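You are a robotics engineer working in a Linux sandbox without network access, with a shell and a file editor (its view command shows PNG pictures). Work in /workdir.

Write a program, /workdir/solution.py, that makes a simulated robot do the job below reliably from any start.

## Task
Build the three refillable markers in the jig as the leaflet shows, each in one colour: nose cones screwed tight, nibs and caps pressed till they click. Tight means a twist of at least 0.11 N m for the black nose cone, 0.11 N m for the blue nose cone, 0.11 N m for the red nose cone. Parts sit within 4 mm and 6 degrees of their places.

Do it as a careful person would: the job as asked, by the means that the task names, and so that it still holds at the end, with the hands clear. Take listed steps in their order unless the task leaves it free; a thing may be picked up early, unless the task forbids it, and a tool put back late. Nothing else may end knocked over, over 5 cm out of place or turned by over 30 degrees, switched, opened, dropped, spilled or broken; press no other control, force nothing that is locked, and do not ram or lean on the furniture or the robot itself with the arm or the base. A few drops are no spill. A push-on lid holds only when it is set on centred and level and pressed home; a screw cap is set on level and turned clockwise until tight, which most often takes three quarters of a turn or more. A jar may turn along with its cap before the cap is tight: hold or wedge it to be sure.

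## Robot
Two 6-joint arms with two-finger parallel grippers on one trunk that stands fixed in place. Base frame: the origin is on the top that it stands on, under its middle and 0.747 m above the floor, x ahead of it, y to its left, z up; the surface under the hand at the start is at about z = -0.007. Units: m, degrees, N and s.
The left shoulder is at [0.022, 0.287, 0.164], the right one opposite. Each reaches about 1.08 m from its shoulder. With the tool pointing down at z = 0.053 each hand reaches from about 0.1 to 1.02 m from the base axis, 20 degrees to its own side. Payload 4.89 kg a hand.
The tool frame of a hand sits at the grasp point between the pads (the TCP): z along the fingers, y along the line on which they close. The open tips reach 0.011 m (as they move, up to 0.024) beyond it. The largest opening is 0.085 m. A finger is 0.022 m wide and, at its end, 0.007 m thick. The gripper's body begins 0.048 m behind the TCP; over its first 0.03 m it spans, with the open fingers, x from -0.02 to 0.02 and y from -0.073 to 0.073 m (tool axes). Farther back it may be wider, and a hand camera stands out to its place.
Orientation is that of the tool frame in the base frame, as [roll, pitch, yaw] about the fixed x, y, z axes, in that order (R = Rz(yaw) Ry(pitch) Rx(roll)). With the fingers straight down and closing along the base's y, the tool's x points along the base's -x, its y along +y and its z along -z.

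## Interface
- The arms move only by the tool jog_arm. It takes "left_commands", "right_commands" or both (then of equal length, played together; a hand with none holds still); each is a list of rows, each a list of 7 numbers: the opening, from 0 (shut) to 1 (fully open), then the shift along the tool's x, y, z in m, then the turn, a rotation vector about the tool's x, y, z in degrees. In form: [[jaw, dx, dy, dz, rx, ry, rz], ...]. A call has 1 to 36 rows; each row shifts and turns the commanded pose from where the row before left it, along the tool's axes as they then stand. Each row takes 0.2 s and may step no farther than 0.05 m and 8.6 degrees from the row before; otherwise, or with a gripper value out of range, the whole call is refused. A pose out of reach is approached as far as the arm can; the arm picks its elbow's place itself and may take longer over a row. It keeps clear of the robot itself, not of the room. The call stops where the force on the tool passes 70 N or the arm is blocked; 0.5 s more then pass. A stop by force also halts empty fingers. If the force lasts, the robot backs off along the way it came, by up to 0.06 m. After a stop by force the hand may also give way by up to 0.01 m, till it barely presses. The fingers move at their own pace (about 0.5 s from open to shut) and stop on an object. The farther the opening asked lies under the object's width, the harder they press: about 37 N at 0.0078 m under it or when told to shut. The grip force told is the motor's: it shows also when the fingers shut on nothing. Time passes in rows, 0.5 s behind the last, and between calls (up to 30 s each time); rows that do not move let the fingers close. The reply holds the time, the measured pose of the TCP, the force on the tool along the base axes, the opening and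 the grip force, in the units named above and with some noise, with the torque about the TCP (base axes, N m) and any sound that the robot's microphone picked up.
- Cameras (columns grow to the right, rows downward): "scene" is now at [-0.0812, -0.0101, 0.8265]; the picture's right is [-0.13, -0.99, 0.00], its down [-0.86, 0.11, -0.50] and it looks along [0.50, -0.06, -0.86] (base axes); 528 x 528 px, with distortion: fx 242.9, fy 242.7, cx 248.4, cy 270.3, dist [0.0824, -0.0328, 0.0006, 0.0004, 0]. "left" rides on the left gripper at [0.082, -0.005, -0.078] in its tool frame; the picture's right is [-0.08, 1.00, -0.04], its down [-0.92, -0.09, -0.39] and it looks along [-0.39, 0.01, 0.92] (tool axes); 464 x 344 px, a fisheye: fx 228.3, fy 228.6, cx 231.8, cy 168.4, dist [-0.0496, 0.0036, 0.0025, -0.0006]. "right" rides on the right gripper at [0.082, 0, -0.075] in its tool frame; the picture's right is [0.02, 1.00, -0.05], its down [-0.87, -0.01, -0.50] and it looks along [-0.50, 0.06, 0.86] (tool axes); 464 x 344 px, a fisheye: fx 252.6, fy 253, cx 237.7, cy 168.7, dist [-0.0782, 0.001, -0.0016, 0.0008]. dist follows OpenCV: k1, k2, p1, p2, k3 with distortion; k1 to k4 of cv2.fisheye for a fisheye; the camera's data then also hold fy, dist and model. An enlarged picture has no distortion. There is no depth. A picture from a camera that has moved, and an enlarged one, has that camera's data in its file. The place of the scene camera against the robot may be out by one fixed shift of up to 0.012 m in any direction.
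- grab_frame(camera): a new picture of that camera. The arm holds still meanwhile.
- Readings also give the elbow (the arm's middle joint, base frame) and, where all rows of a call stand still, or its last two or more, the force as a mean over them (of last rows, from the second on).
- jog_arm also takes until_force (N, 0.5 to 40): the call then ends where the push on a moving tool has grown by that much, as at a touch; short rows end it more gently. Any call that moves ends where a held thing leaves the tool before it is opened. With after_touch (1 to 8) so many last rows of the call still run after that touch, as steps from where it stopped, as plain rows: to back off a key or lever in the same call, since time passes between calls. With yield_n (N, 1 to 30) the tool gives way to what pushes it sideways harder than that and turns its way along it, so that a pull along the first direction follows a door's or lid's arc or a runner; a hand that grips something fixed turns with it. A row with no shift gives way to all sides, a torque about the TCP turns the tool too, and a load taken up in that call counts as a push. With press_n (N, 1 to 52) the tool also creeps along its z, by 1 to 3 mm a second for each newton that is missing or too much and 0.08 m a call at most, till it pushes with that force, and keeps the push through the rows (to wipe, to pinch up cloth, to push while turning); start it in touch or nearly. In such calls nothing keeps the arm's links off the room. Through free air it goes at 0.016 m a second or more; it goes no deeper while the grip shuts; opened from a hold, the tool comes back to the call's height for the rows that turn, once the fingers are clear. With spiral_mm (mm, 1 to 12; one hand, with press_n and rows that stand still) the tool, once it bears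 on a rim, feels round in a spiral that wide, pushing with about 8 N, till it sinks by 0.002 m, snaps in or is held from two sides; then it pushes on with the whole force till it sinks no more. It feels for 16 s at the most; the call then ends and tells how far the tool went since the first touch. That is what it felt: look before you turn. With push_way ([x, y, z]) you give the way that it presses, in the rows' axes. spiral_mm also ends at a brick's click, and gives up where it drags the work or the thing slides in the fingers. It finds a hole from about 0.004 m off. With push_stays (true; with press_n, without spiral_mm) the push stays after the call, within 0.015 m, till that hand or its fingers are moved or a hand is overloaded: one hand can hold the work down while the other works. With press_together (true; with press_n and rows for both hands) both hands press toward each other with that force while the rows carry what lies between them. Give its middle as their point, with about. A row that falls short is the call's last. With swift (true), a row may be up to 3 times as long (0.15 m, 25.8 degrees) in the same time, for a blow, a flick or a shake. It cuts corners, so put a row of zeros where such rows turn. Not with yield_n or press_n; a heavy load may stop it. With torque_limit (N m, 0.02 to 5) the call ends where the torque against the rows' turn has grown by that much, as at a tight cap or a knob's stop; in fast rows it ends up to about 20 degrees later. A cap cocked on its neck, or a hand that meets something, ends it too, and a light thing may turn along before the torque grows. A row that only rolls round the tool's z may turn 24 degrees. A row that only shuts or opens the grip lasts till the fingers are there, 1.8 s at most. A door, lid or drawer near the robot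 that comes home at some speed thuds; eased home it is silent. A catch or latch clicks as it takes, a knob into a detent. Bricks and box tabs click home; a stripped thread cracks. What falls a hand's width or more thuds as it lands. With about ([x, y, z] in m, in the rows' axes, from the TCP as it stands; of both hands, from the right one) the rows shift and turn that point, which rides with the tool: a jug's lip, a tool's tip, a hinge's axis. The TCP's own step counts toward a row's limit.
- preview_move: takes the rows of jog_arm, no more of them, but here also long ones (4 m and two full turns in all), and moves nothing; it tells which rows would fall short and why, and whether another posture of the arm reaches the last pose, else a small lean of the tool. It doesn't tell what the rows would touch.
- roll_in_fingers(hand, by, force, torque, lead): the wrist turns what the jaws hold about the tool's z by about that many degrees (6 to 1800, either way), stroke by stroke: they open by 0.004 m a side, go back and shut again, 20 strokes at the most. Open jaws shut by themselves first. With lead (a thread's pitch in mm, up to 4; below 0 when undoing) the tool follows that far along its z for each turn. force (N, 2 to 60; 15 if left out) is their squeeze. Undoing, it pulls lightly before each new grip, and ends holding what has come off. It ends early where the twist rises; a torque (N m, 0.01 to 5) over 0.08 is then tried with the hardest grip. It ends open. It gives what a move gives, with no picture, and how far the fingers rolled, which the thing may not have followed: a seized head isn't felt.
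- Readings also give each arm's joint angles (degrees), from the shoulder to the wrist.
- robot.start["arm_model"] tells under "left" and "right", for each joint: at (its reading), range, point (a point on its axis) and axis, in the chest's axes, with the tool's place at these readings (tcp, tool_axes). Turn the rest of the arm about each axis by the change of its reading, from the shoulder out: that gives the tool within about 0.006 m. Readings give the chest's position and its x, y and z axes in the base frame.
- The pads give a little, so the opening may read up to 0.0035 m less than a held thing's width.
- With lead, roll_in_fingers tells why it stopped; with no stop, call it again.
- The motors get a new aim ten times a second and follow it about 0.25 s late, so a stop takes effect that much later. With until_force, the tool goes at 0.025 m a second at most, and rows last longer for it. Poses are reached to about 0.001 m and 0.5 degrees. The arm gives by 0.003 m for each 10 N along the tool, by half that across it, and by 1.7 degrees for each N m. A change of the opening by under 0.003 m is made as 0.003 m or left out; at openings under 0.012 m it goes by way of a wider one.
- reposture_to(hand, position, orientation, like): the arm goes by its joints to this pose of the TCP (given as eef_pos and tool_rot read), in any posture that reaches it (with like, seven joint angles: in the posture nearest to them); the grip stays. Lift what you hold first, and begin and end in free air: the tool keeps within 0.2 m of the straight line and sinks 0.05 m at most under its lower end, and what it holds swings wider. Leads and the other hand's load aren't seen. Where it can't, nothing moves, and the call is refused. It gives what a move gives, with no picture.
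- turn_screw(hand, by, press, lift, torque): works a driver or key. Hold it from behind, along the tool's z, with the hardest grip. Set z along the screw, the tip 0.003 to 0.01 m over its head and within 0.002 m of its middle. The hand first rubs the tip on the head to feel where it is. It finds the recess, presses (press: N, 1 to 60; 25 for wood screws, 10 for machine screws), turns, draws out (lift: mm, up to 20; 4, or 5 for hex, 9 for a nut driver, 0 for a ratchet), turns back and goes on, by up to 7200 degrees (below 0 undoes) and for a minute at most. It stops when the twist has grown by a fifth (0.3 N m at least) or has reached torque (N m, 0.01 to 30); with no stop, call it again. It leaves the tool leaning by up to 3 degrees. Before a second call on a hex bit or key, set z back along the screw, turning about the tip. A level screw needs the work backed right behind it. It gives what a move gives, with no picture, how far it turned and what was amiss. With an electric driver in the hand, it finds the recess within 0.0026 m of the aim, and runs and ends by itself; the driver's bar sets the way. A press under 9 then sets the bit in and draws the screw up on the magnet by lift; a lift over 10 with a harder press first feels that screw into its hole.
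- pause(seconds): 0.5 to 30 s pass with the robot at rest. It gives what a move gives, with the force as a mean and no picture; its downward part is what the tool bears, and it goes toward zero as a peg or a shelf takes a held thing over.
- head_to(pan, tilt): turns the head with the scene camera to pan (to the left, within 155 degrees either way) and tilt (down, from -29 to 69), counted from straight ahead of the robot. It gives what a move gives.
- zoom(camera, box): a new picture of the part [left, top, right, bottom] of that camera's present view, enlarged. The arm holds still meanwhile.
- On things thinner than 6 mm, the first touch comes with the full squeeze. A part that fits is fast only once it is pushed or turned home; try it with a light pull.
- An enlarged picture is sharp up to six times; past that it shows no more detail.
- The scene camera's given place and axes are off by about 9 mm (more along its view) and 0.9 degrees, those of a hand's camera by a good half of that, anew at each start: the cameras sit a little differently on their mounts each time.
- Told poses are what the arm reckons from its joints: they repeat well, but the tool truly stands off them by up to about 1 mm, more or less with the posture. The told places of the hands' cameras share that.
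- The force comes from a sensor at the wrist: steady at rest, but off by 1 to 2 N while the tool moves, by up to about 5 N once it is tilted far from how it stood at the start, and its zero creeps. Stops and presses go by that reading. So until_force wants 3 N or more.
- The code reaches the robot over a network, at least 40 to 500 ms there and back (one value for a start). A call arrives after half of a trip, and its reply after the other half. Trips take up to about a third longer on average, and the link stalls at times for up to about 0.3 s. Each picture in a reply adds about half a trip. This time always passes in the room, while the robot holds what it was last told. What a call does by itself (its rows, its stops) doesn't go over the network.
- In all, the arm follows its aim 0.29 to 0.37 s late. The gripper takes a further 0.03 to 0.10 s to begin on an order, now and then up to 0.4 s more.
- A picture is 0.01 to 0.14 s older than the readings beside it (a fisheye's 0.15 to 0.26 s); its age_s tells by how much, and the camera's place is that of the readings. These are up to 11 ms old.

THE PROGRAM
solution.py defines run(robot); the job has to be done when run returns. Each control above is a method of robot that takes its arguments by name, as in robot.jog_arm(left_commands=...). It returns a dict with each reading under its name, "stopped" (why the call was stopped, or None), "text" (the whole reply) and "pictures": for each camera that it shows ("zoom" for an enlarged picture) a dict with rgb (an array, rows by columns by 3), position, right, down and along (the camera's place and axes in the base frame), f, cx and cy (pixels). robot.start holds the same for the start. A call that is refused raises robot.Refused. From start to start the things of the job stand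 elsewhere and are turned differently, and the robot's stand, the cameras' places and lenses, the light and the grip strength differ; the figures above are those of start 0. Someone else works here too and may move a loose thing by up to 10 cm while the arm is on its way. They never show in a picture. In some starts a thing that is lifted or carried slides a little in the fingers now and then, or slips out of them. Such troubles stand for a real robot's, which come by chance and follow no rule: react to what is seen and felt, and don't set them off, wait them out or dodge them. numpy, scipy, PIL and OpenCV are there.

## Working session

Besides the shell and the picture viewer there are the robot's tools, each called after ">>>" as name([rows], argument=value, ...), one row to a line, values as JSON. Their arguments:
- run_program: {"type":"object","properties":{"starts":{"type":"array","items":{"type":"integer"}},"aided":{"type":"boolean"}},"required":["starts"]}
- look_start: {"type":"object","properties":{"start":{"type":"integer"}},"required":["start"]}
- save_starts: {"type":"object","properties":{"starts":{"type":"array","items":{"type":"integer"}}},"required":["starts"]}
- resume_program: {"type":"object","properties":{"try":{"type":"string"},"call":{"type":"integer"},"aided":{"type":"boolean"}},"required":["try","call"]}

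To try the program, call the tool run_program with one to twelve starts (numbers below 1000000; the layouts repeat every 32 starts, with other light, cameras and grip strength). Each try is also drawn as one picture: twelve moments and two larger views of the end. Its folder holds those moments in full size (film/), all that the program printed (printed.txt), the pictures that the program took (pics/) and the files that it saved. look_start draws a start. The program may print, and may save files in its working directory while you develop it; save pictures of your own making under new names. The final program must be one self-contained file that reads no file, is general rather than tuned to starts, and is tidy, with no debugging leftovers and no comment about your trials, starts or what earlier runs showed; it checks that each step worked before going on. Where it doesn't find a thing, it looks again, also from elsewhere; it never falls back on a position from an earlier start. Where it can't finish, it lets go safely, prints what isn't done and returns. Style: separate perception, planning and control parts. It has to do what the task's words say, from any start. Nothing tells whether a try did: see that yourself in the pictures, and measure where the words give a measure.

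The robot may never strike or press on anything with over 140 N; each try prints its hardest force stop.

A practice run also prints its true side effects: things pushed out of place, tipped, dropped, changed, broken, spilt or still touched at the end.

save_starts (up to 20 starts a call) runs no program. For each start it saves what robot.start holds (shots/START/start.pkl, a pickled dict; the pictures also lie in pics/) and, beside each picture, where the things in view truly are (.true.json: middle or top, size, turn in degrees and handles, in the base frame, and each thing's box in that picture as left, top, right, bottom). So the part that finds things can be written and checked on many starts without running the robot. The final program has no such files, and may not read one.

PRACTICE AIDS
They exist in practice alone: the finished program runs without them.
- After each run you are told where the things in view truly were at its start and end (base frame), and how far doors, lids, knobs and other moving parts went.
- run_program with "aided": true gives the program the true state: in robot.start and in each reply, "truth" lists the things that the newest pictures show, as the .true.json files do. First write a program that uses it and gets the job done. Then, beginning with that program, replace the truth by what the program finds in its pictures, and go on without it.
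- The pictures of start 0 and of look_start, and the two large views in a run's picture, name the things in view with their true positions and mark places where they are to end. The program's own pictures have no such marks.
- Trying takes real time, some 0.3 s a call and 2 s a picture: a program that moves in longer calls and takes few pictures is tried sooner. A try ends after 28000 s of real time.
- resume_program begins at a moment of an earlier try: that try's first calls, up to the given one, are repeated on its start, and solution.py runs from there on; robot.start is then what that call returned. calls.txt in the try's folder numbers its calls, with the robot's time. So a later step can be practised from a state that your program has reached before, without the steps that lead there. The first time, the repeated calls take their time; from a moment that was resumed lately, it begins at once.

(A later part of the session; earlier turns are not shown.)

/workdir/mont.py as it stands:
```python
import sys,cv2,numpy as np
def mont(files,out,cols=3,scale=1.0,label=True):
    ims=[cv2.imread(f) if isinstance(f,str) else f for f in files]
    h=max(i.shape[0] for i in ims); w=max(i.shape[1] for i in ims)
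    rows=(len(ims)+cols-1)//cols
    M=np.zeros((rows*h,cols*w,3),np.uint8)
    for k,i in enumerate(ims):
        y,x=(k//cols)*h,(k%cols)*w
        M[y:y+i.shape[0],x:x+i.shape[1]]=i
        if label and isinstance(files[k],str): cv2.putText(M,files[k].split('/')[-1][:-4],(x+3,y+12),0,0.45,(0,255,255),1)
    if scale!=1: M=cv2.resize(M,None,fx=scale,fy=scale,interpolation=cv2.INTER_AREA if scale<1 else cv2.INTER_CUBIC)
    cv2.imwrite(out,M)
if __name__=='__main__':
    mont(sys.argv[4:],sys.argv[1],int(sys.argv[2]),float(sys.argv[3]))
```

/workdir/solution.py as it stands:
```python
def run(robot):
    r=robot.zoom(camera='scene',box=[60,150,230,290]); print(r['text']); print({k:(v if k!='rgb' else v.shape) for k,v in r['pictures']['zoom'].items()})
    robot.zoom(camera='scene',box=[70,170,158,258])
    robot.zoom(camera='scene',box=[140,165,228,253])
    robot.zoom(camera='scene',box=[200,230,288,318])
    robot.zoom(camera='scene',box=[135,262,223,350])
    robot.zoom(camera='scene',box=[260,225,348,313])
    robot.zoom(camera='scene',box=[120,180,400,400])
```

View /workdir/v/a.png

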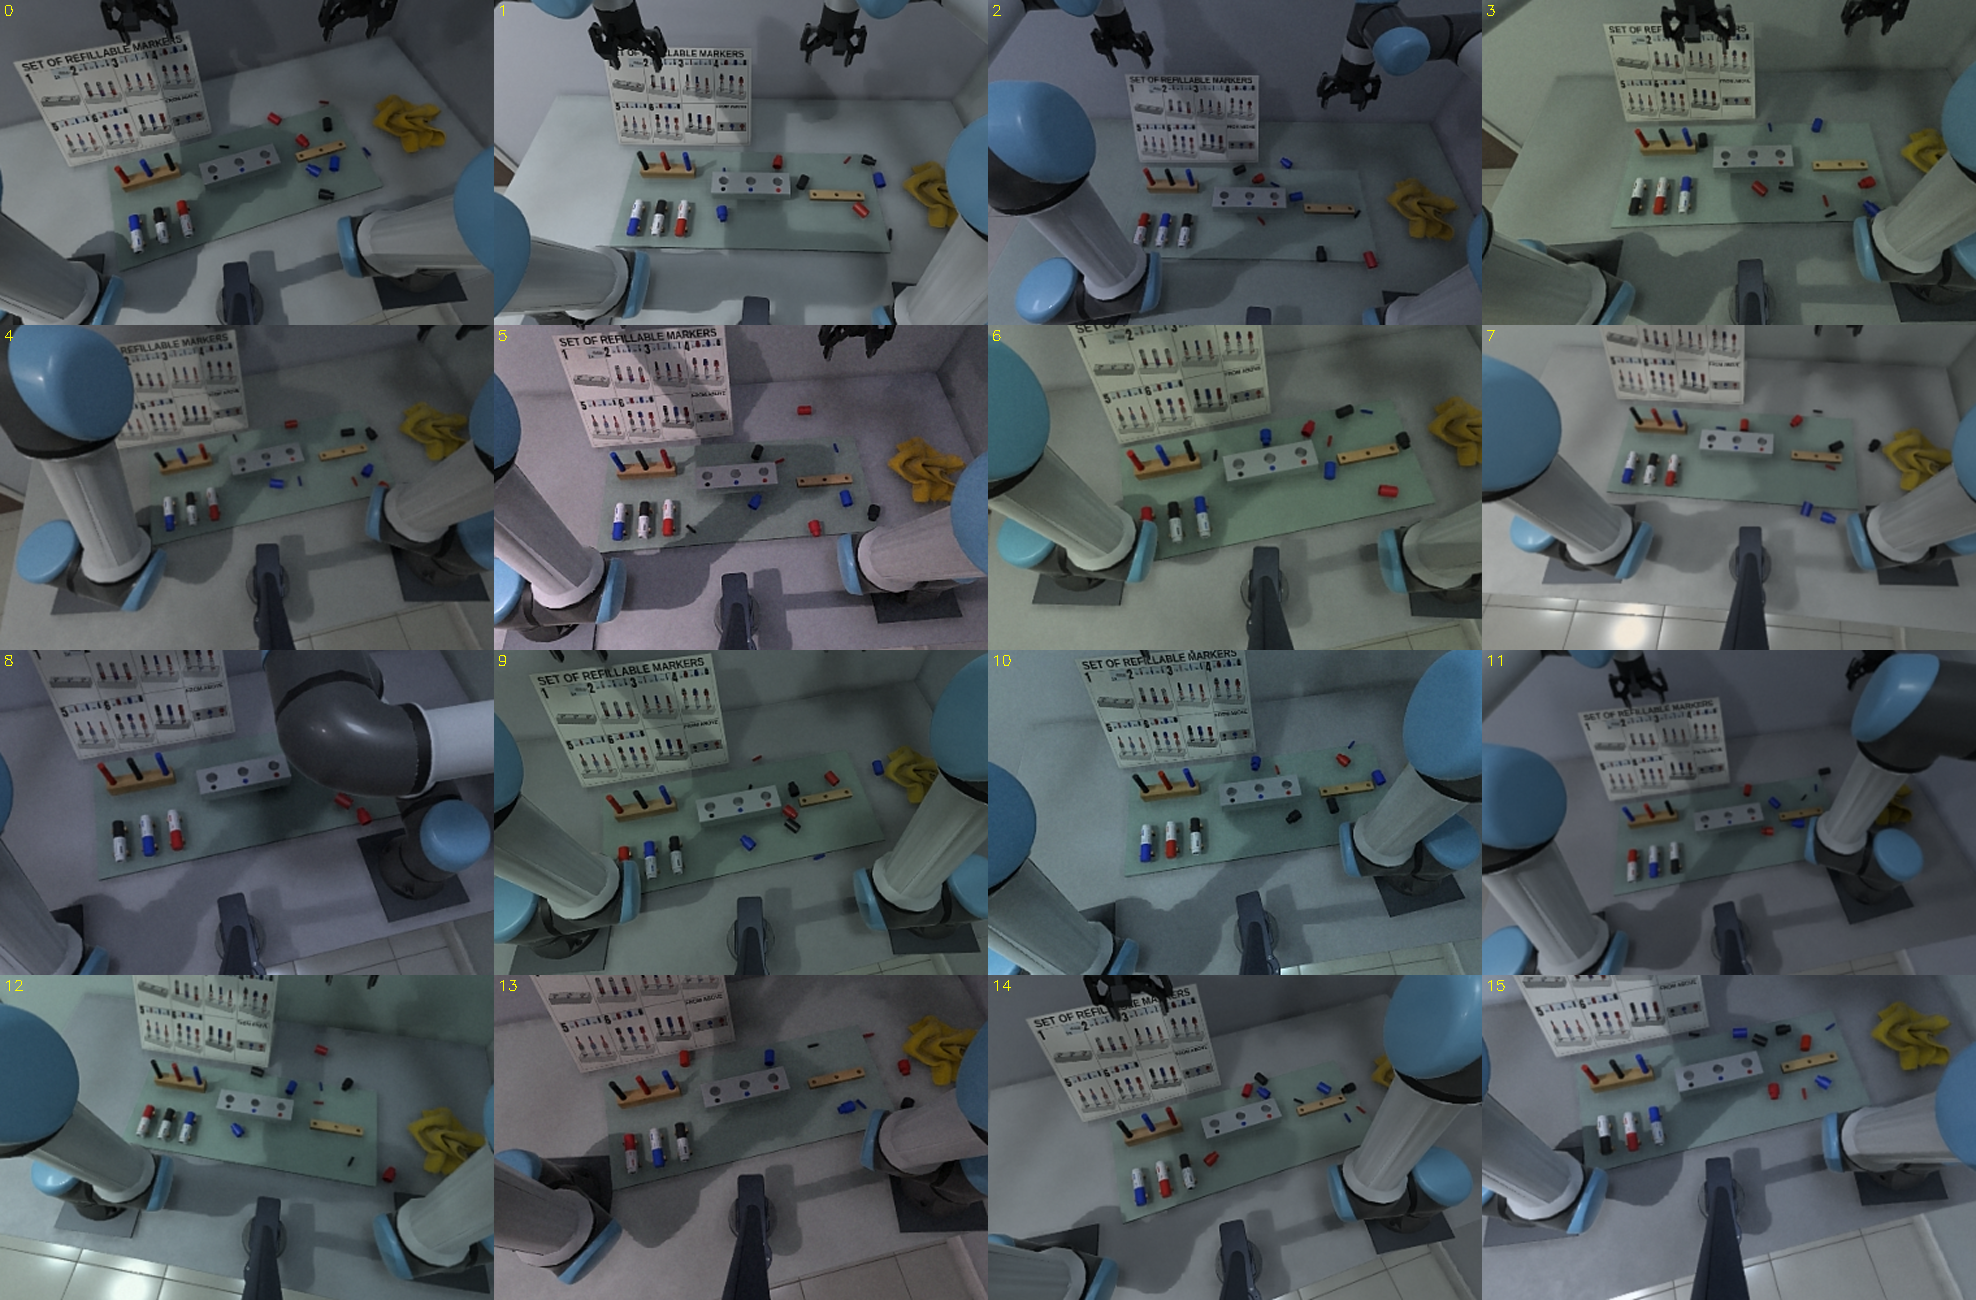

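View /workdir/v/b.png

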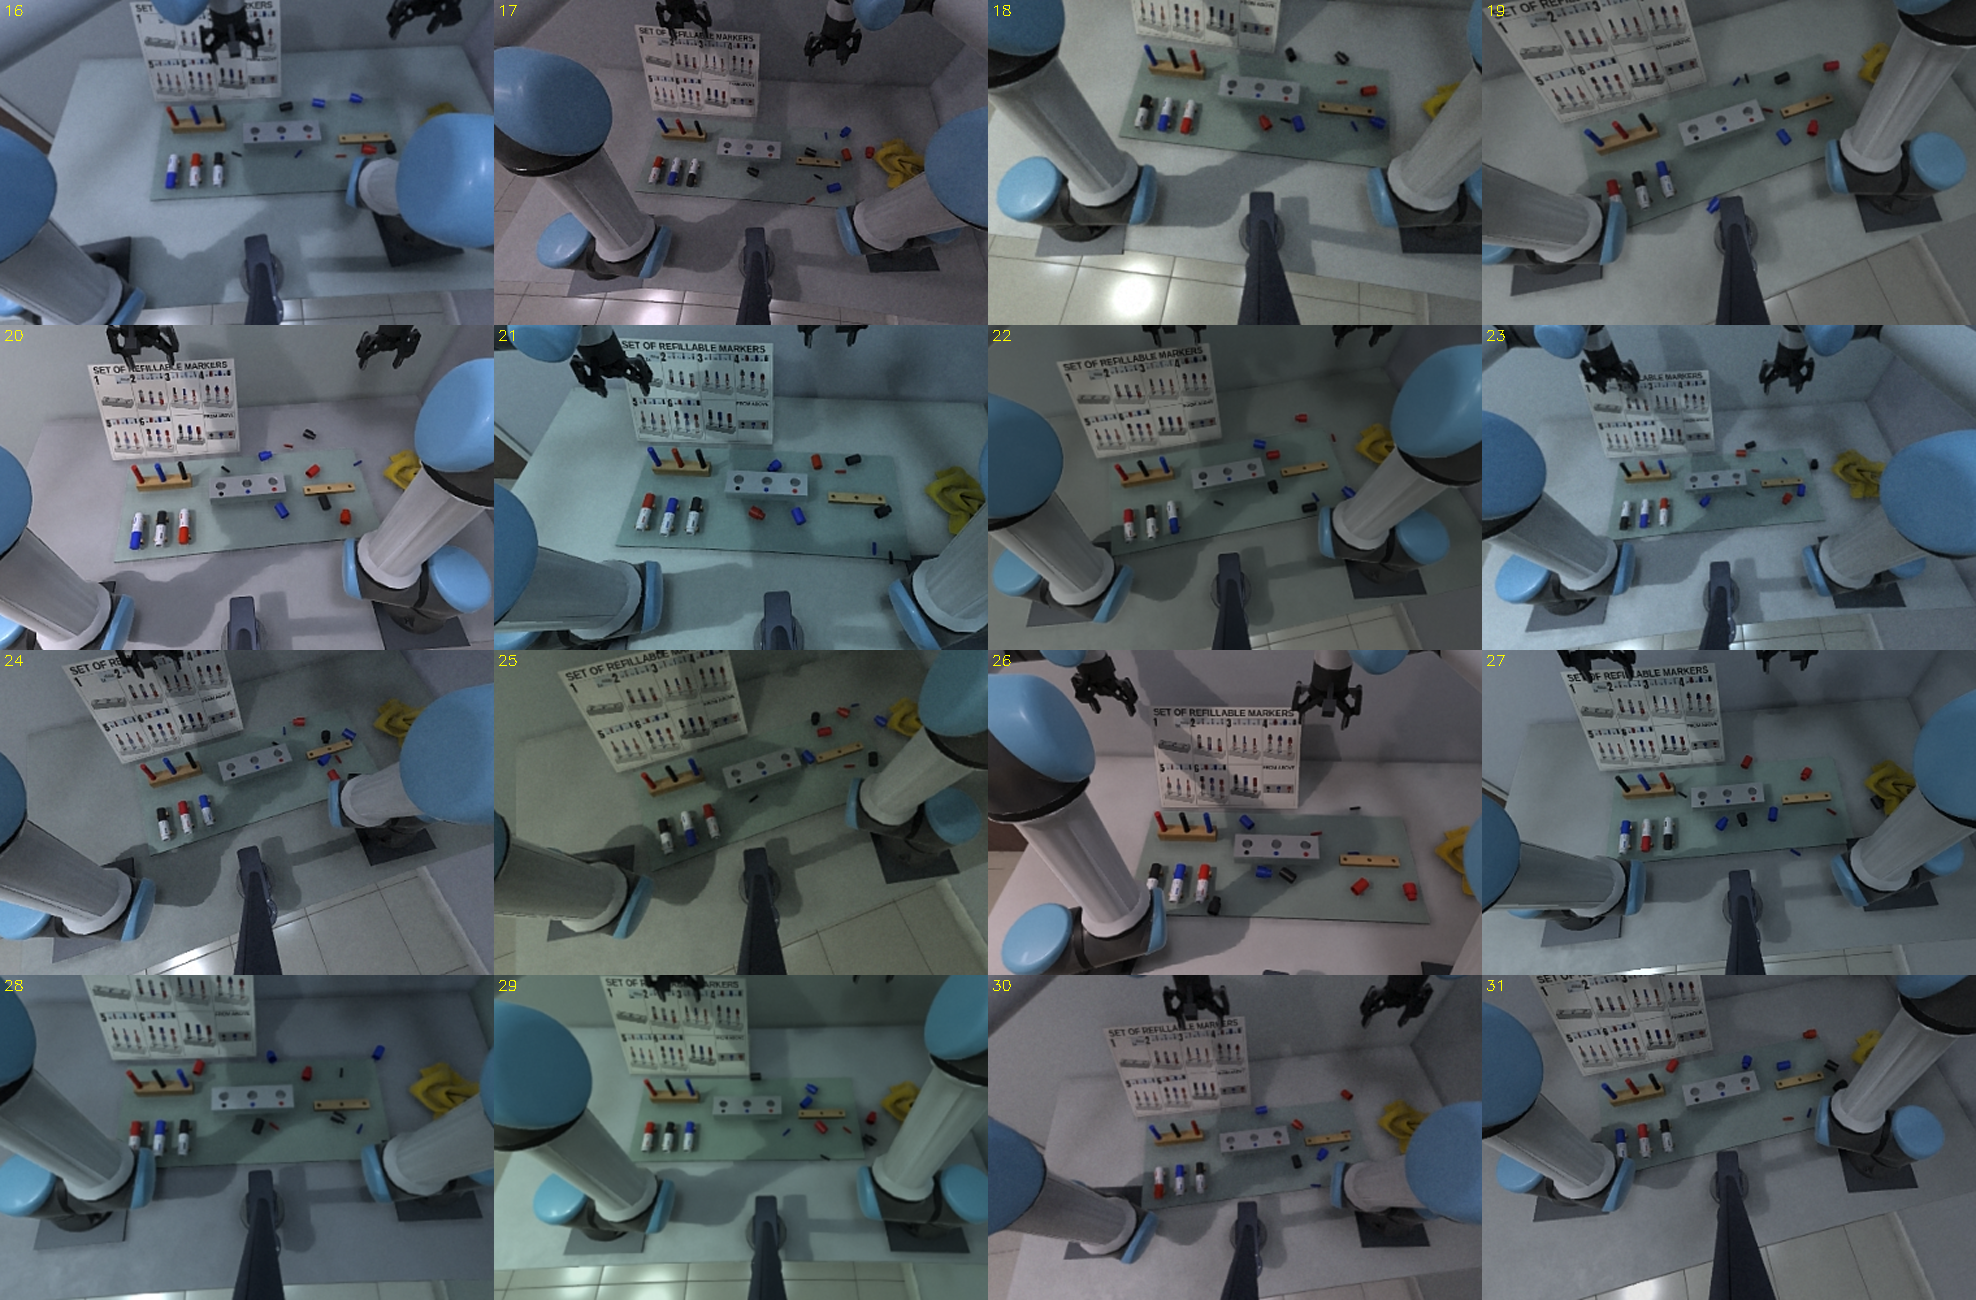

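```bash
cd /workdir && python3 - <<'E'
import pickle,numpy as np
from scipy.spatial.transform import Rotation as Ro
np.set_printoptions(precision=3,suppress=True,linewidth=200)
for s in range(32):
    d=pickle.load(open(f'shots/{s}/start.pkl','rb'))
    o=[]
    for h in('left','right'):
        R=Ro.from_euler('xyz',d[h+'_tool_rot'],degrees=True).as_matrix(); p=d['pictures'][h]
        o+=[R.T@(p['position']-d[h+'_eef_pos']),R.T@p['along']]
    if s in (1,4,8,11,13,26,19): print(s,d['left_joint angles'],d['right_joint angles'],d['chest position'],*o)
E
mkdir -p dev; cat > dev/base.py <<'E'
import numpy as np, pickle, time
from scipy.spatial.transform import Rotation as Ro
np.set_printoptions(precision=4,suppress=True,linewidth=200)
def unit(v):
    v=np.asarray(v,float); return v/np.linalg.norm(v)
def pose(p,R):
    T=np.eye(4);T[:3,:3]=R;T[:3,3]=p;return T
def rot(axis,deg): return Ro.from_rotvec(unit(axis)*np.radians(deg)).as_matrix()
DOWN=np.diag([-1.,1,-1])
def tool(yaw=0,tilt=0):
    "tilt>0: the fingers point toward heading yaw, camera underneath"
    return rot([0,0,1],yaw)@rot([0,1,0],-tilt)@DOWN
class Rb:
    def __init__(s,robot):
        s.r=robot; s.last=robot.start; s.jaw={h:min(1,s.last[h+'_gripper_width']/0.085) if s.last[h+'_finger_force']<5 else 0 for h in('left','right')}; s.log=[]
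    def T(s,h): return pose(s.last[h+'_eef_pos'],Ro.from_euler('xyz',s.last[h+'_tool_rot'],degrees=True).as_matrix())
    def rows(s,A,B,jaw,step=0.04,ang=8):
        rv=Ro.from_matrix(A[:3,:3].T@B[:3,:3]).as_rotvec(); d=B[:3,3]-A[:3,3]
        n=max(1,int(np.ceil(max(np.linalg.norm(d)/step,np.degrees(np.linalg.norm(rv))/ang))))
        out=[];R=A[:3,:3]
        for i in range(n):
            out.append([jaw,*map(float,R.T@d/n),*map(float,np.degrees(rv/n))]); R=R@Ro.from_rotvec(rv/n).as_matrix()
        return out
    def jog(s,h,rows,**k):
        for i in range(0,len(rows),36):
            s.last=s.r.jog_arm(**{h+'_commands':rows[i:i+36]},**k)
            if s.last['stopped']: print('STOPPED',s.last['stopped']); break
        return s.last
    def go(s,h,p,R=None,jaw=None,step=0.04,ang=8,**k):
        if jaw is not None: s.jaw[h]=jaw
        A=s.T(h); B=pose(p,A[:3,:3] if R is None else R)
        return s.jog(h,s.rows(A,B,s.jaw[h],step,ang),**k)
    def by(s,h,d,**k): return s.go(h,s.T(h)[:3,3]+d,**k)
    def grip(s,h,w,n=2):
        s.jaw[h]=max(0,min(1,w/0.085)); return s.jog(h,[[s.jaw[h],0,0,0,0,0,0]]*n)
    def show(s,h,tag=''):
        l=s.last; extra=[x for x in l['text'].split('\n') if not x.startswith(('left_','right_','time_s','chest','head'))]
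        print(tag,'t',l['time_s'],l[h+'_eef_pos'],l[h+'_tool_rot'],'F',l[h+'_ft_force'],'M',l[h+'_ft_torque'],'w',l[h+'_gripper_width'],l[h+'_finger_force'],extra)
    def zoom(s,cam,box): 
        r=s.r.zoom(camera=cam,box=[int(x) for x in box]); return r
E
cat > dev/e1.py <<'E'
def run(robot):
    b=Rb(robot); t=time.time()
    r=b.go('right',[0.40,-0.25,0.15],tool(0,0)); b.show('right'); print(list(r.keys()),list(r['pictures']),time.time()-t); print(r['text'])
    r=robot.grab_frame(camera='right'); print(list(r.keys()),r['text'],time.time()-t)
    r=b.zoom('right',[100,50,380,260]); print(list(r.keys()),r['text'],time.time()-t, r['pictures']['zoom']['rgb'].shape)
    b.go('right',[0.35,-0.1,0.25],tool(0,0)); b.show('right');print(time.time()-t)
    b.go('left',[0.35,0.15,0.322],tool(0,0)); b.show('left')
    b.go('left',[0.35,0.13,0.24],tool(-90,50)); b.show('left')
    robot.grab_frame(camera='left')
    b.zoom('left',[60,20,400,280])
    b.grip('right',0.03); b.show('right')
    b.zoom('left',[60,20,400,280])
    b.go('right',[0.35,-0.1,0.25],tool(90,0)); b.show('right')
    b.zoom('left',[60,20,400,280])
    b.grip('right',0.0); b.show('right')
    b.zoom('left',[60,20,400,280])
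    b.grip('right',0.085); b.show('right')
    b.zoom('left',[60,20,400,280])
    print(robot.preview_move(right_commands=[[1,0.3,0,0,0,0,0],[1,0.3,0,0,0,0,0]]))
    robot.grab_frame(camera='scene')
    print(time.time()-t)
E
cat dev/base.py dev/e1.py > solution.py
```

```text
1 [-2.1, -11.2, 0.0, 99.0, 87.7, 90.0, -2.1] [15.4, 13.0, 0.0, 81.6, 94.6, 90.0, 15.4] [-0.0001, -0.0001, 0.164] [ 0.083 -0.004 -0.075] [-0.442 -0.018  0.897] [ 0.076 -0.004 -0.075] [-0.399 -0.032  0.917]
4 [17.7, 22.5, 0.0, 74.7, 97.3, 89.9, 17.7] [-20.0, -4.2, 0.0, 104.0, 100.0, 90.0, -20.0] [-0.0, 0.0002, 0.164] [ 0.082 -0.005 -0.078] [-0.394  0.019  0.919] [ 0.084  0.006 -0.076] [-0.479  0.023  0.877]
8 [27.1, 19.3, 0.0, 65.9, 85.2, 90.0, 27.1] [-95.7, -39.4, 0.0, 126.1, 86.6, 90.0, -95.6] [-0.0001, 0.0001, 0.1639] [ 0.075 -0.005 -0.076] [-0.49   0.066  0.869] [ 0.08  -0.    -0.079] [-0.423  0.007  0.906]
11 [17.1, 21.6, 0.0, 73.1, 94.7, 90.0, 17.1] [-31.0, 3.7, 0.0, 96.6, 100.3, 90.0, -31.0] [-0.0001, -0.0001, 0.164] [ 0.08   0.007 -0.079] [-0.466 -0.05   0.883] [ 0.077  0.004 -0.077] [-0.414 -0.06   0.908]
13 [39.4, 5.8, 0.0, 83.7, 89.5, 90.0, 39.4] [-19.3, -10.8, 0.0, 112.8, 102.0, 90.0, -19.3] [0.0001, 0.0001, 0.1641] [ 0.084 -0.001 -0.08 ] [-0.49   0.014  0.872] [ 0.079  0.004 -0.078] [-0.433  0.053  0.9  ]
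19 [9.6, 0.0, 0.0, 88.1, 88.1, 90.0, 9.7] [-9.1, 13.3, 0.0, 85.7, 98.9, 90.0, -9.1] [-0.0, -0.0001, 0.1641] [ 0.079  0.007 -0.079] [-0.367 -0.056  0.928] [ 0.075 -0.003 -0.076] [-0.453  0.054  0.89 ]
26 [-21.1, 9.4, 0.0, 92.2, 101.5, 90.2, -20.9] [24.1, 15.6, 0.0, 74.6, 90.2, 90.0, 24.1] [0.0001, -0.0, 0.1642] [ 0.084 -0.005 -0.078] [-0.45  -0.065  0.891] [ 0.075  0.003 -0.079] [-0.5    0.011  0.866]
```

>>> run_program(starts=[0], aided=true)

```text
start 0: the program ran to its end; ended at 24 s after 18 calls; force stops 0; side effects: none; picture: runs/004_start0/film.png
truly, at the start (base frame, m): black barrel middle [0.204, 0.18, 0.021], turned 101.0 degrees; black ink cartridge middle [0.361, 0.148, 0.057], turned -127.0 degrees; blue barrel middle [0.192, 0.24, 0.021], turned 101.0 degrees; blue ink cartridge middle [0.349, 0.209, 0.057], turned 94.0 degrees; red barrel middle [0.216, 0.119, 0.021], turned 101.0 degrees; red ink cartridge middle [0.337, 0.269, 0.057], turned -143.0 degrees; black nose cone middle [0.238, -0.262, 0.016], turned -108.0 degrees; black felt nib middle [0.431, 0.001, 0.006], turned 74.0 degrees; black broad cap middle [0.467, -0.322, 0.015], turned 8.0 degrees; blue nose cone middle [0.317, -0.244, 0.016], turned 50.0 degrees; blue felt nib middle [0.368, -0.418, -0.002], turned 21.0 degrees; blue broad cap middle [0.33, -0.308, 0.015], turned -4.0 degrees; red nose cone middle [0.414, -0.236, 0.016], turned -148.0 degrees; red felt nib middle [0.568, -0.339, -0.002], turned -17.0 degrees; red broad cap middle [0.508, -0.166, 0.015], turned 46.0 degrees; refillable marker leaflet middle [0.552, 0.256, 0.126], turned -80.0 degrees
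truly, at the end (base frame, m): black barrel middle [0.204, 0.18, 0.021], turned 101.0 degrees; black ink cartridge middle [0.361, 0.148, 0.057], turned -127.0 degrees; blue barrel middle [0.192, 0.24, 0.021], turned 101.0 degrees; blue ink cartridge middle [0.349, 0.209, 0.057], turned 94.0 degrees; red barrel middle [0.216, 0.119, 0.021], turned 101.0 degrees; red ink cartridge middle [0.337, 0.269, 0.057], turned -143.0 degrees; black nose cone middle [0.238, -0.262, 0.016], turned -108.0 degrees; black felt nib middle [0.431, 0.001, 0.006], turned 74.0 degrees; black broad cap middle [0.467, -0.322, 0.015], turned 8.0 degrees; blue nose cone middle [0.317, -0.244, 0.016], turned 50.0 degrees; blue felt nib middle [0.368, -0.418, -0.002], turned 21.0 degrees; blue broad cap middle [0.33, -0.308, 0.015], turned -4.0 degrees; red nose cone middle [0.414, -0.236, 0.016], turned -148.0 degrees; red felt nib middle [0.568, -0.339, -0.002], turned -17.0 degrees; red broad cap middle [0.508, -0.166, 0.015], turned 46.0 degrees; marker jig middle [0.35, -0.039, 0.022], turned -79.0 degrees
 [230.0, -110.0]"]
{'stopped': None, 'text': 'every row is in reach', 'every row is in reach': '', 'truth': [{'name': 'black barrel', 'centre': [0.204, 0.18, 0.021], 'size': [0.025, 0.025, 0.095], 'yaw': 101.0, 'tilt': 90, 'foot_top_z': [0.009, 0.033]}, {'name': 'black ink cartridge', 'centre': [0.361, 0.148, 0.057], 'size': [0.015, 0.015, 0.103], 'yaw': -127.0, 'tilt': 0, 'foot_top_z': [0.005, 0.108]}, {'name': 'blue barrel', 'centre': [0.192, 0.24, 0.021], 'size': [0.025, 0.025, 0.095], 'yaw': 101.0, 'tilt': 90, 'foot_top_z': [0.009, 0.033]}, {'name': 'blue ink cartridge', 'centre': [0.349, 0.209, 0.057], 'size': [0.015, 0.015, 0.103], 'yaw': 94.0, 'tilt': 0, 'foot_top_z': [0.005, 0.108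]}, {'name': 'red barrel', 'centre': [0.216, 0.119, 0.021], 'size': [0.025, 0.025, 0.095], 'yaw': 101.0, 'tilt': 90, 'foot_top_z': [0.009, 0.033]}, {'name': 'red ink cartridge', 'centre': [0.337, 0.269, 0.057], 'size': [0.015, 0.015, 0.103], 'yaw': -143.0, 'tilt': 0, 'foot_top_z': [0.005, 0.108]}, {'name': 'black nose cone', 'centre': [0.238, -0.262, 0.016], 'size': [0.028, 0.028, 0.038], 'yaw': -108.0, 'tilt': 90, 'foot_top_z': [0.002, 0.03]}, {'name': 'black felt nib', 'centre': [0.431, 0.001, 0.006], 'size': [0.01, 0.01, 0.032], 'yaw': 74.0, 'tilt': 90, 'foot_top_z': [0.002, 0.011]}, {'name': 'black broad cap', 'centre': [0.467, -0.322, 0.015], 'size': [0.027, 0.027, 0.039], 'yaw': 8.0, 'tilt': 90, 'foot_top_z': [0.002, 0.029]}, {'name': 'blue nose cone', 'centre': [0.317, -0.244, 0.016], 'size': [0.028, 0.028, 0.038], 'yaw': 50.0, 'tilt': 90, 'foot_top_z': [0.002, 0.03]}, {'name': 'blue felt nib', 'centre': [0.368, -0.418, -0.002], 'size': [0.01, 0.01, 0.032], 'yaw': 21.0, 'tilt': 90, 'foot_top_z': [-0.007, 0.003]}, {'name': 'blue broad cap', 'centre': [0.33, -0.308, 0.015], 'size': [0.027, 0.027, 0.039], 'yaw': -4.0, 'tilt': 90, 'foot_top_z': [0.002, 0.029]}, {'name': 'red nose cone', 'centre': [0.414, -0.236, 0.016], 'size': [0.028, 0.028, 0.038], 'yaw': -148.0, 'tilt': 90, 'foot_top_z': [0.002, 0.03]}, {'name': 'red felt nib', 'centre': [0.568, -0.339, -0.002], 'size': [0.01, 0.01, 0.032], 'yaw': -17.0, 'tilt': 90, 'foot_top_z': [-0.008, 0.003]}, {'name': 'red broad cap', 'centre': [0.508, -0.166, 0.015], 'size': [0.027, 0.027, 0.039], 'yaw': 46.0, 'tilt': 90, 'foot_top_z': [0.002, 0.029]}, {'name': 'marker jig', 'centre': [0.35, -0.039, 0.022], 'size': [0.219, 0.067, 0.04], 'yaw': -79.0, 'tilt': 0, 'foot_top_z': [0.002, 0.042]}], 'pictures': {}}
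14.276503562927246
```

```bash
cd /workdir; cut -c1-700 runs/004_start0/printed.txt; cat runs/004_start0/calls.txt; ls runs/004_start0/pics; python3 mont.py v/a.png 4 1.0 $(ls runs/004_start0/pics/*.png | tail -n +4)
```

```text
 t 2.1 [0.3992, -0.2499, 0.1492] [-179.9, -0.1, 180.0] F [0.3, 0.0, 0.1] M [0.0, 0.05, 0.01] w 0.0853 0.1 ["right joints allow a turn about the tool's z of: [170.0, -180.0]"]
['stopped', 'text', 'time_s', 'left_eef_pos', 'left_tool_rot', 'left_ft_force', 'left_ft_torque', 'left_gripper_width', 'left_finger_force', 'left_joint angles', 'left_elbow', 'right_eef_pos', 'right_tool_rot', 'right_ft_force', 'right_ft_torque', 'right_gripper_width', 'right_finger_force', 'right_joint angles', 'right_elbow', "right joints allow a turn about the tool's z of", 'chest position', 'chest axes', 'head pan, tilt', 'truth', 'pictures'] [] 0.9172077178955078
time_s: 2.1
left_eef_pos: [0.5436, 0.141, 0.322]
left_tool_rot: [180.0, 0.0, -179.8]
left_ft_force: [-0.1, 0.0, 0.1]
left_ft_torque: [0.0, -0.03, 0.0]
left_gripper_width: 0.0853
left_finger_force: 0.1
left_joint angles: [16.1, 6.9, 0.0, 86.3, 93.2, 90.0, 16.3]
left_elbow: [0.107, 0.399, 0.5859]
right_eef_pos: [0.3992, -0.2499, 0.1492]
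right_tool_rot: [-179.9, -0.1, 180.0]
right_ft_force: [0.3, 0.0, 0.1]
right_ft_torque: [0.0, 0.05, 0.01]
right_gripper_width: 0.0853
right_finger_force: 0.1
right_joint angles: [6.0, -12.0, 0.0, 130.7, 118.6, 90.1, 6.0]
right_elbow: [-0.0291, -0.422, 0.5798]
right joints allow a turn about the tool's z of: [170.0, -180.0]
chest position: [-0.0001, -0.0, 0.1638]
chest axes: [[1.0, 0.0, 0.0], [0.0, 1.0, 0.0], [0.0, 0.0, 1.0]]
head pan, tilt: [-7.3, 59.7]
['stopped', 'text', 'taken', 'truth', 'pictures'] taken 1.465979814529419
['stopped', 'text', '1.26 times; it has an f, cx and cy of its own', 'truth', 'pictures'] 1.26 times; it has an f, cx and cy of its own 2.019768714904785 (464, 464, 3)
 t 5.1 [0.3496, -0.1003, 0.251] [-179.8, 0.0, -180.0] F [0.5, -0.3, -0.1] M [0.05, 0.06, 0.0] w 0.0853 0.1 ["right joints allow a turn about the tool's z of: [140.0, -200.0]"]
2.952781915664673
 t 7.1 [0.3503, 0.1498, 0.3221] [180.0, 0.1, -179.8] F [0.5, 0.3, 0.3] M [-0.03, 0.09, 0.0] w 0.0853 0.0 ["left joints allow a turn about the tool's z of: [190.0, -150.0]"]
 t 10.8 [0.3496, 0.1305, 0.2407] [-179.9, 50.3, 90.0] F [0.2, 0.6, 0.9] M [0.09, 0.04, 0.02] w 0.0853 0.0 ["left joints allow a turn about the tool's z of: [70.0, -270.0]"]
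 t 13.6 [0.3499, -0.1004, 0.251] [-180.0, 0.0, 180.0] F [0.4, -0.1, 0.0] M [0.01, 0.06, 0.01] w 0.0299 0.0 ["right joints allow a turn about the tool's z of: [140.0, -200.0]"]
 t 17.5 [0.3496, -0.1002, 0.25] [179.9, 0.0, -90.1] F [-0.3, -0.6, -0.4] M [0.09, -0.03, 0.01] w 0.0299 0.1 ["right joints allow a turn about the tool's z of: [230.0, -110.0]"]
 t 19.6 [0.3496, -0.1002, 0.25] [179.9, 0.0, -90.2] F [-0.1, -0.6, -0.7] M [0.09, -0.03, 0.01] w 0.0 28.7 ["right joints allow a turn about the tool's z of: [230.0, -110.0]"]
 t 22.1 [0.3496, -0.1002, 0.25] [179.9, 0.0, -90.2] F [-0.2, -0.6, -0.4] M [0.08, -0.02, 0.01] w 0.0853 0.0 ["right joints allow a turn about the tool's z of: [230.0, -110.0]"]
{'stopped': None, 'text': 'every row is in reach', 'every row is in reach': '', 'truth': [{'name': 'black barrel', 'centre': [0.204, 0.18, 0.021], 'size': [0.025, 0.025, 0.095], 'yaw': 101.0, 'tilt': 90, 'foot_top_z': [0.009, 0.033]}, {'name': 'black ink cartridge', 'centre': [0.361, 0.148, 0.057], 'size': [0.015, 0.015, 0.103], 'yaw': -127.0, 'tilt': 0, 'foot_top_z': [0.005, 0.108]}, {'name': 'blue barrel', 'centre': [0.192, 0.24, 0.021], 'size': [0.025, 0.025, 0.095], 'yaw': 101.0, 'tilt': 90, 'foot_top_z': [0.009, 0.033]}, {'name': 'blue ink cartridge', 'centre': [0.349, 0.209, 0.057], 'size': [0.015, 0.015, 0.103], 'yaw': 94.0, 'tilt': 0, 'foot_top_z': [0.005, 0.108]}, {'name': 'red barr
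14.276503562927246
1 2.1 s jog_arm
2 2.4 s grab_frame
3 2.9 s zoom
4 5.1 s jog_arm
5 7.1 s jog_arm
6 10.8 s jog_arm
7 11.1 s grab_frame
8 11.6 s zoom
9 13.6 s jog_arm
10 13.9 s zoom
11 17.5 s jog_arm
12 17.8 s zoom
13 19.6 s jog_arm
14 19.9 s zoom
15 22.1 s jog_arm
16 22.4 s zoom
17 22.9 s preview_move
18 23.3 s grab_frame
000_left.json
000_left.png
000_right.json
000_right.png
000_scene.json
000_scene.png
002_right.json
002_right.png
003_zoom.json
003_zoom.png
009_left.json
009_left.png
010_zoom.json
010_zoom.png
012_zoom.json
012_zoom.png
015_zoom.json
015_zoom.png
017_zoom.json
017_zoom.png
019_zoom.json
019_zoom.png
022_scene.json
022_scene.png
```

View /workdir/v/a.png

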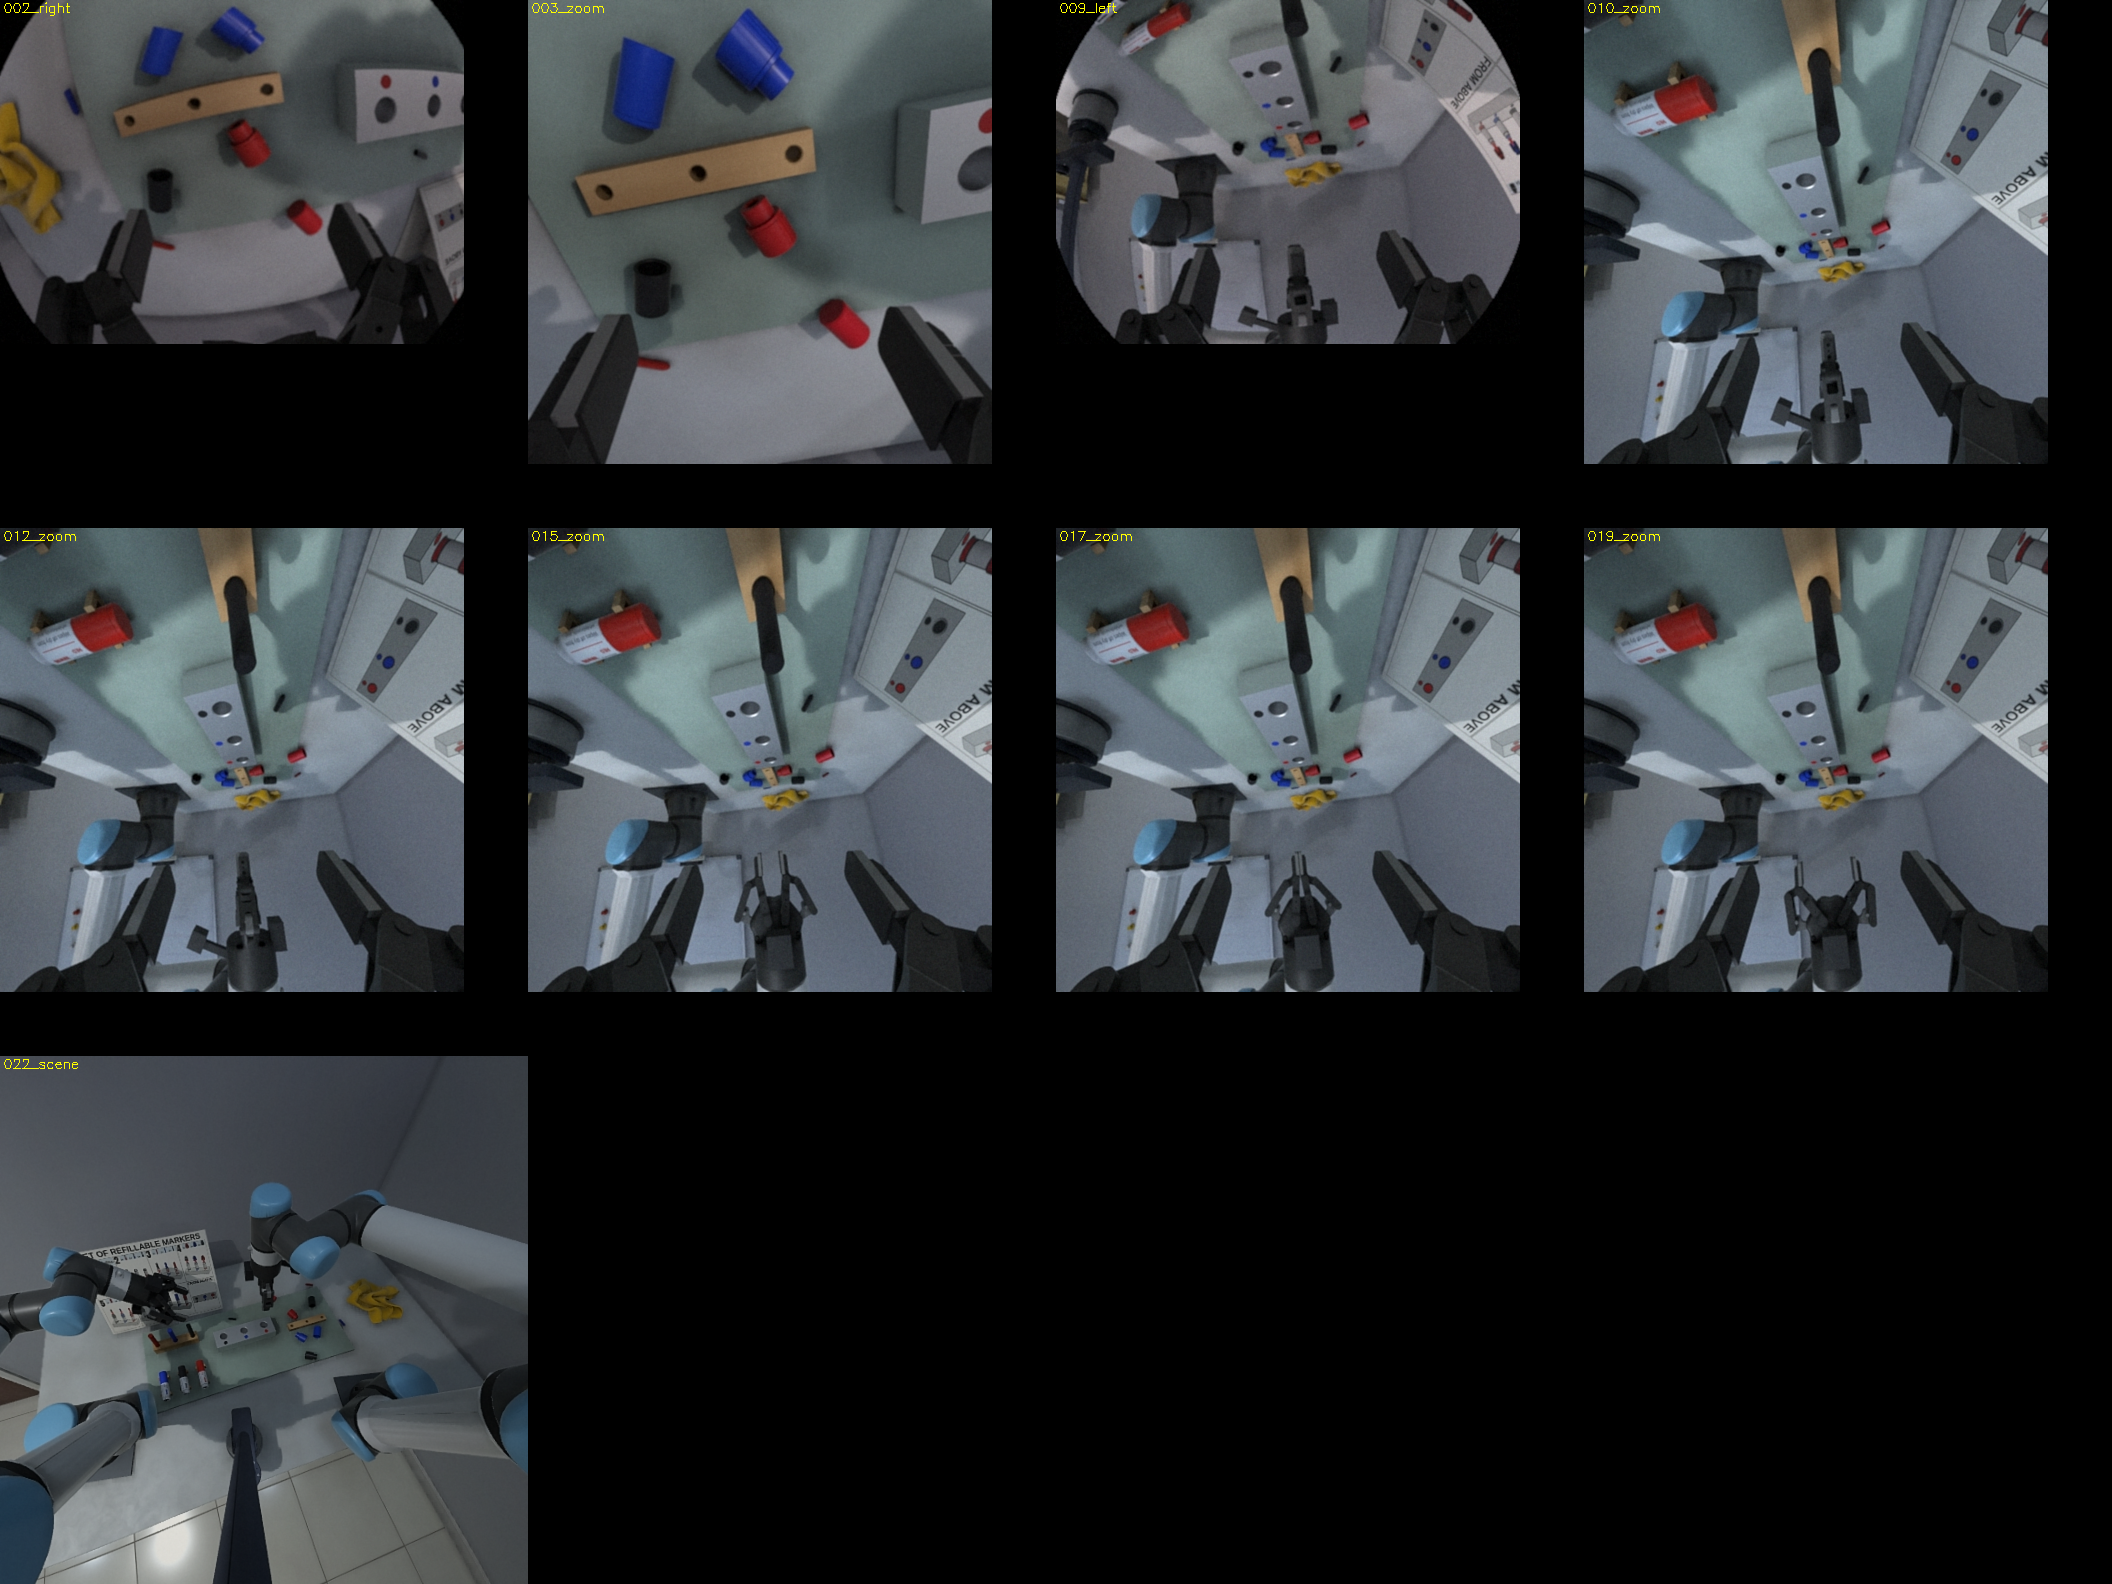

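```bash
cd /workdir && cat >> dev/base.py <<'E'
def proj(p,X):
    d=np.asarray(X,float)-p['position']; x,y,z=d@p['right'],d@p['down'],d@p['along']
    m=p.get('model'); k=p.get('dist')
    if m=='fisheye':
        r=np.hypot(x,y); th=np.arctan2(r,z); td=th*(1+k[0]*th**2+k[1]*th**4+k[2]*th**6+k[3]*th**8); a,b=x*td/np.maximum(r,1e-9),y*td/np.maximum(r,1e-9)
    else:
        a,b=x/z,y/z
        if m=='radial':
            r2=a*a+b*b; g=1+k[0]*r2+k[1]*r2*r2+k[4]*r2**3
            a,b=a*g+2*k[2]*a*b+k[3]*(r2+2*a*a),b*g+k[2]*(r2+2*b*b)+2*k[3]*a*b
    return np.stack([p['cx']+p['f']*a,p['cy']+p.get('fy',p['f'])*b],-1)
def cam_now(b,h):
    p=dict(b.r.start['pictures'][h]) if h in b.r.start.get('pictures',{}) else None
    if p is None or h=='scene':
        if not hasattr(b,'c0'): b.c0={}
        if h not in b.c0: b.c0[h]=(b.r.grab_frame(camera=h)['pictures'][h],None if h=='scene' else b.T(h))
        p,T0=b.c0[h]; p=dict(p)
        if h=='scene': return p
    else: T0=pose(b.r.start[h+'_eef_pos'],Ro.from_euler('xyz',b.r.start[h+'_tool_rot'],degrees=True).as_matrix())
    D=b.T(h)@np.linalg.inv(T0)
    p['position']=D[:3,:3]@p['position']+D[:3,3]
    for k in('right','down','along'): p[k]=D[:3,:3]@p[k]
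    return p
def zat(b,h,X,half,tag=''):
    p=cam_now(b,h); u=proj(p,X); r=max(40,p['f']*half/np.linalg.norm(np.asarray(X)-p['position']))
    H,W=p['rgb'].shape[:2]; r=min(r,H/2-1); u=np.clip(u,[r,r],[W-r,H-r])
    z=b.zoom(h,[u[0]-r,u[1]-r,u[0]+r,u[1]+r]); q=z['pictures']['zoom']
    b.log.append(dict(tag=tag,cam=h,pic=q,L=b.T('left'),R=b.T('right'),truth=z.get('truth'),wl=b.last['left_gripper_width'],wr=b.last['right_gripper_width'])); return z
def save(b): pickle.dump(b.log,open('log.pkl','wb'))
E
cat > dev/e2.py <<'E'
def run(robot):
    b=Rb(robot)
    import os; print(os.getcwd(), os.listdir('.'), os.path.exists('/workdir/dev'))
    b.go('right',[0.33,-0.12,0.25],tool(0,0))
    b.go('left',[0.33,0.15,0.34],tool(0,0))
    b.go('left',[0.33,0.06,0.34],tool(-90,65)); b.show('left')
    for w in (0.085,0.04,0.02):
        b.grip('right',w); zat(b,'left',[0.33,-0.12,0.31],0.12,'gripx')
    b.go('right',[0.33,-0.12,0.25],tool(90,0))
    for w in (0.085,0.04,0.02,0):
        b.grip('right',w); zat(b,'left',[0.33,-0.12,0.30],0.10,'gripy')
    b.go('right',[0.33,-0.12,0.25],tool(0,0));b.go('right',[0.33,-0.14,0.25],tool(-90,0))
    zat(b,'left',[0.33,-0.14,0.31],0.12,'gripy2')
    b.go('left',[0.33,0.2,0.34],tool(-90,0))
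    # the post
    b.go('right',[0.25,-0.2,0.25],tool(0,0),jaw=1)
    b.go('right',[0.22,-0.15,0.2],tool(135,50)); b.show('right')
    zat(b,'right',[0,0,0.15],0.2,'post')
    b.go('right',[0.3,0,0.2],tool(180,50)); b.show('right')
    zat(b,'right',[0,0,0.15],0.2,'post')
    b.go('right',[0.3,0,0.2],tool(90,0))
    # the jig from around
    J=np.array([0.35,-0.039,0.042])
    for yaw,tilt,d in [(90,0,0.17),(90,-25,0.2),(45,15,0.18),(0,-25,0.18),(0,10,0.2),(-45,0,0.18),(-90,-25,0.25),(-90,-10,0.2)]:
        R=tool(yaw,tilt); ax=R@np.array([-0.4,0,0.9165]); p=J-ax*d-R@np.array([0.08,0,-0.077])
        b.go('right',p,R); zat(b,'right',J,0.12,'jig')
    b.go('right',[0.33,-0.2,0.15],tool(0,0))
    for X,yaw in [([0.317,-0.244,0.016],50),([0.33,-0.308,0.015],-4),([0.368,-0.418,-0.002],21)]:
        X=np.array(X)
        for dy,tilt in [(0,-25),(0,25),(90,-25),(180-0.1,30)]:
            if dy==179.9 and yaw!=-4: continue
            R=tool(yaw+dy-(30 if dy>100 else 0),tilt); ax=R@np.array([-0.4,0,0.9165]); p=X-ax*0.19-R@np.array([0.08,0,-0.077])
            b.go('right',p,R); zat(b,'right',X,0.03,'part')
    X=np.array([0.317,-0.244,0.016]); b.go('right',[0.33,-0.2,0.15],tool(0,0))
    R=tool(-130,35); ax=R@np.array([-0.4,0,0.9165]); p=X-ax*0.19-R@np.array([0.08,0,-0.077]); b.go('right',p,R); zat(b,'right',X,0.03,'part')
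    b.go('right',[0.33,-0.1,0.2],tool(0,0))
    b.go('left',[0.35,0.45,0.34],tool(-90,0))
    X=np.array([0.216,0.119,0.021])
    for yaw,tilt in [(100,-25),(100,20),(30,20)]:
        R=tool(yaw,tilt); ax=R@np.array([-0.4,0,0.9165]); p=X-ax*0.19-R@np.array([0.08,0,-0.077]); b.go('right',p,R); zat(b,'right',X,0.06,'barrel'); b.show('right')
    save(b)
E
cat dev/base.py dev/e2.py > solution.py
```

```text
(no output)
```

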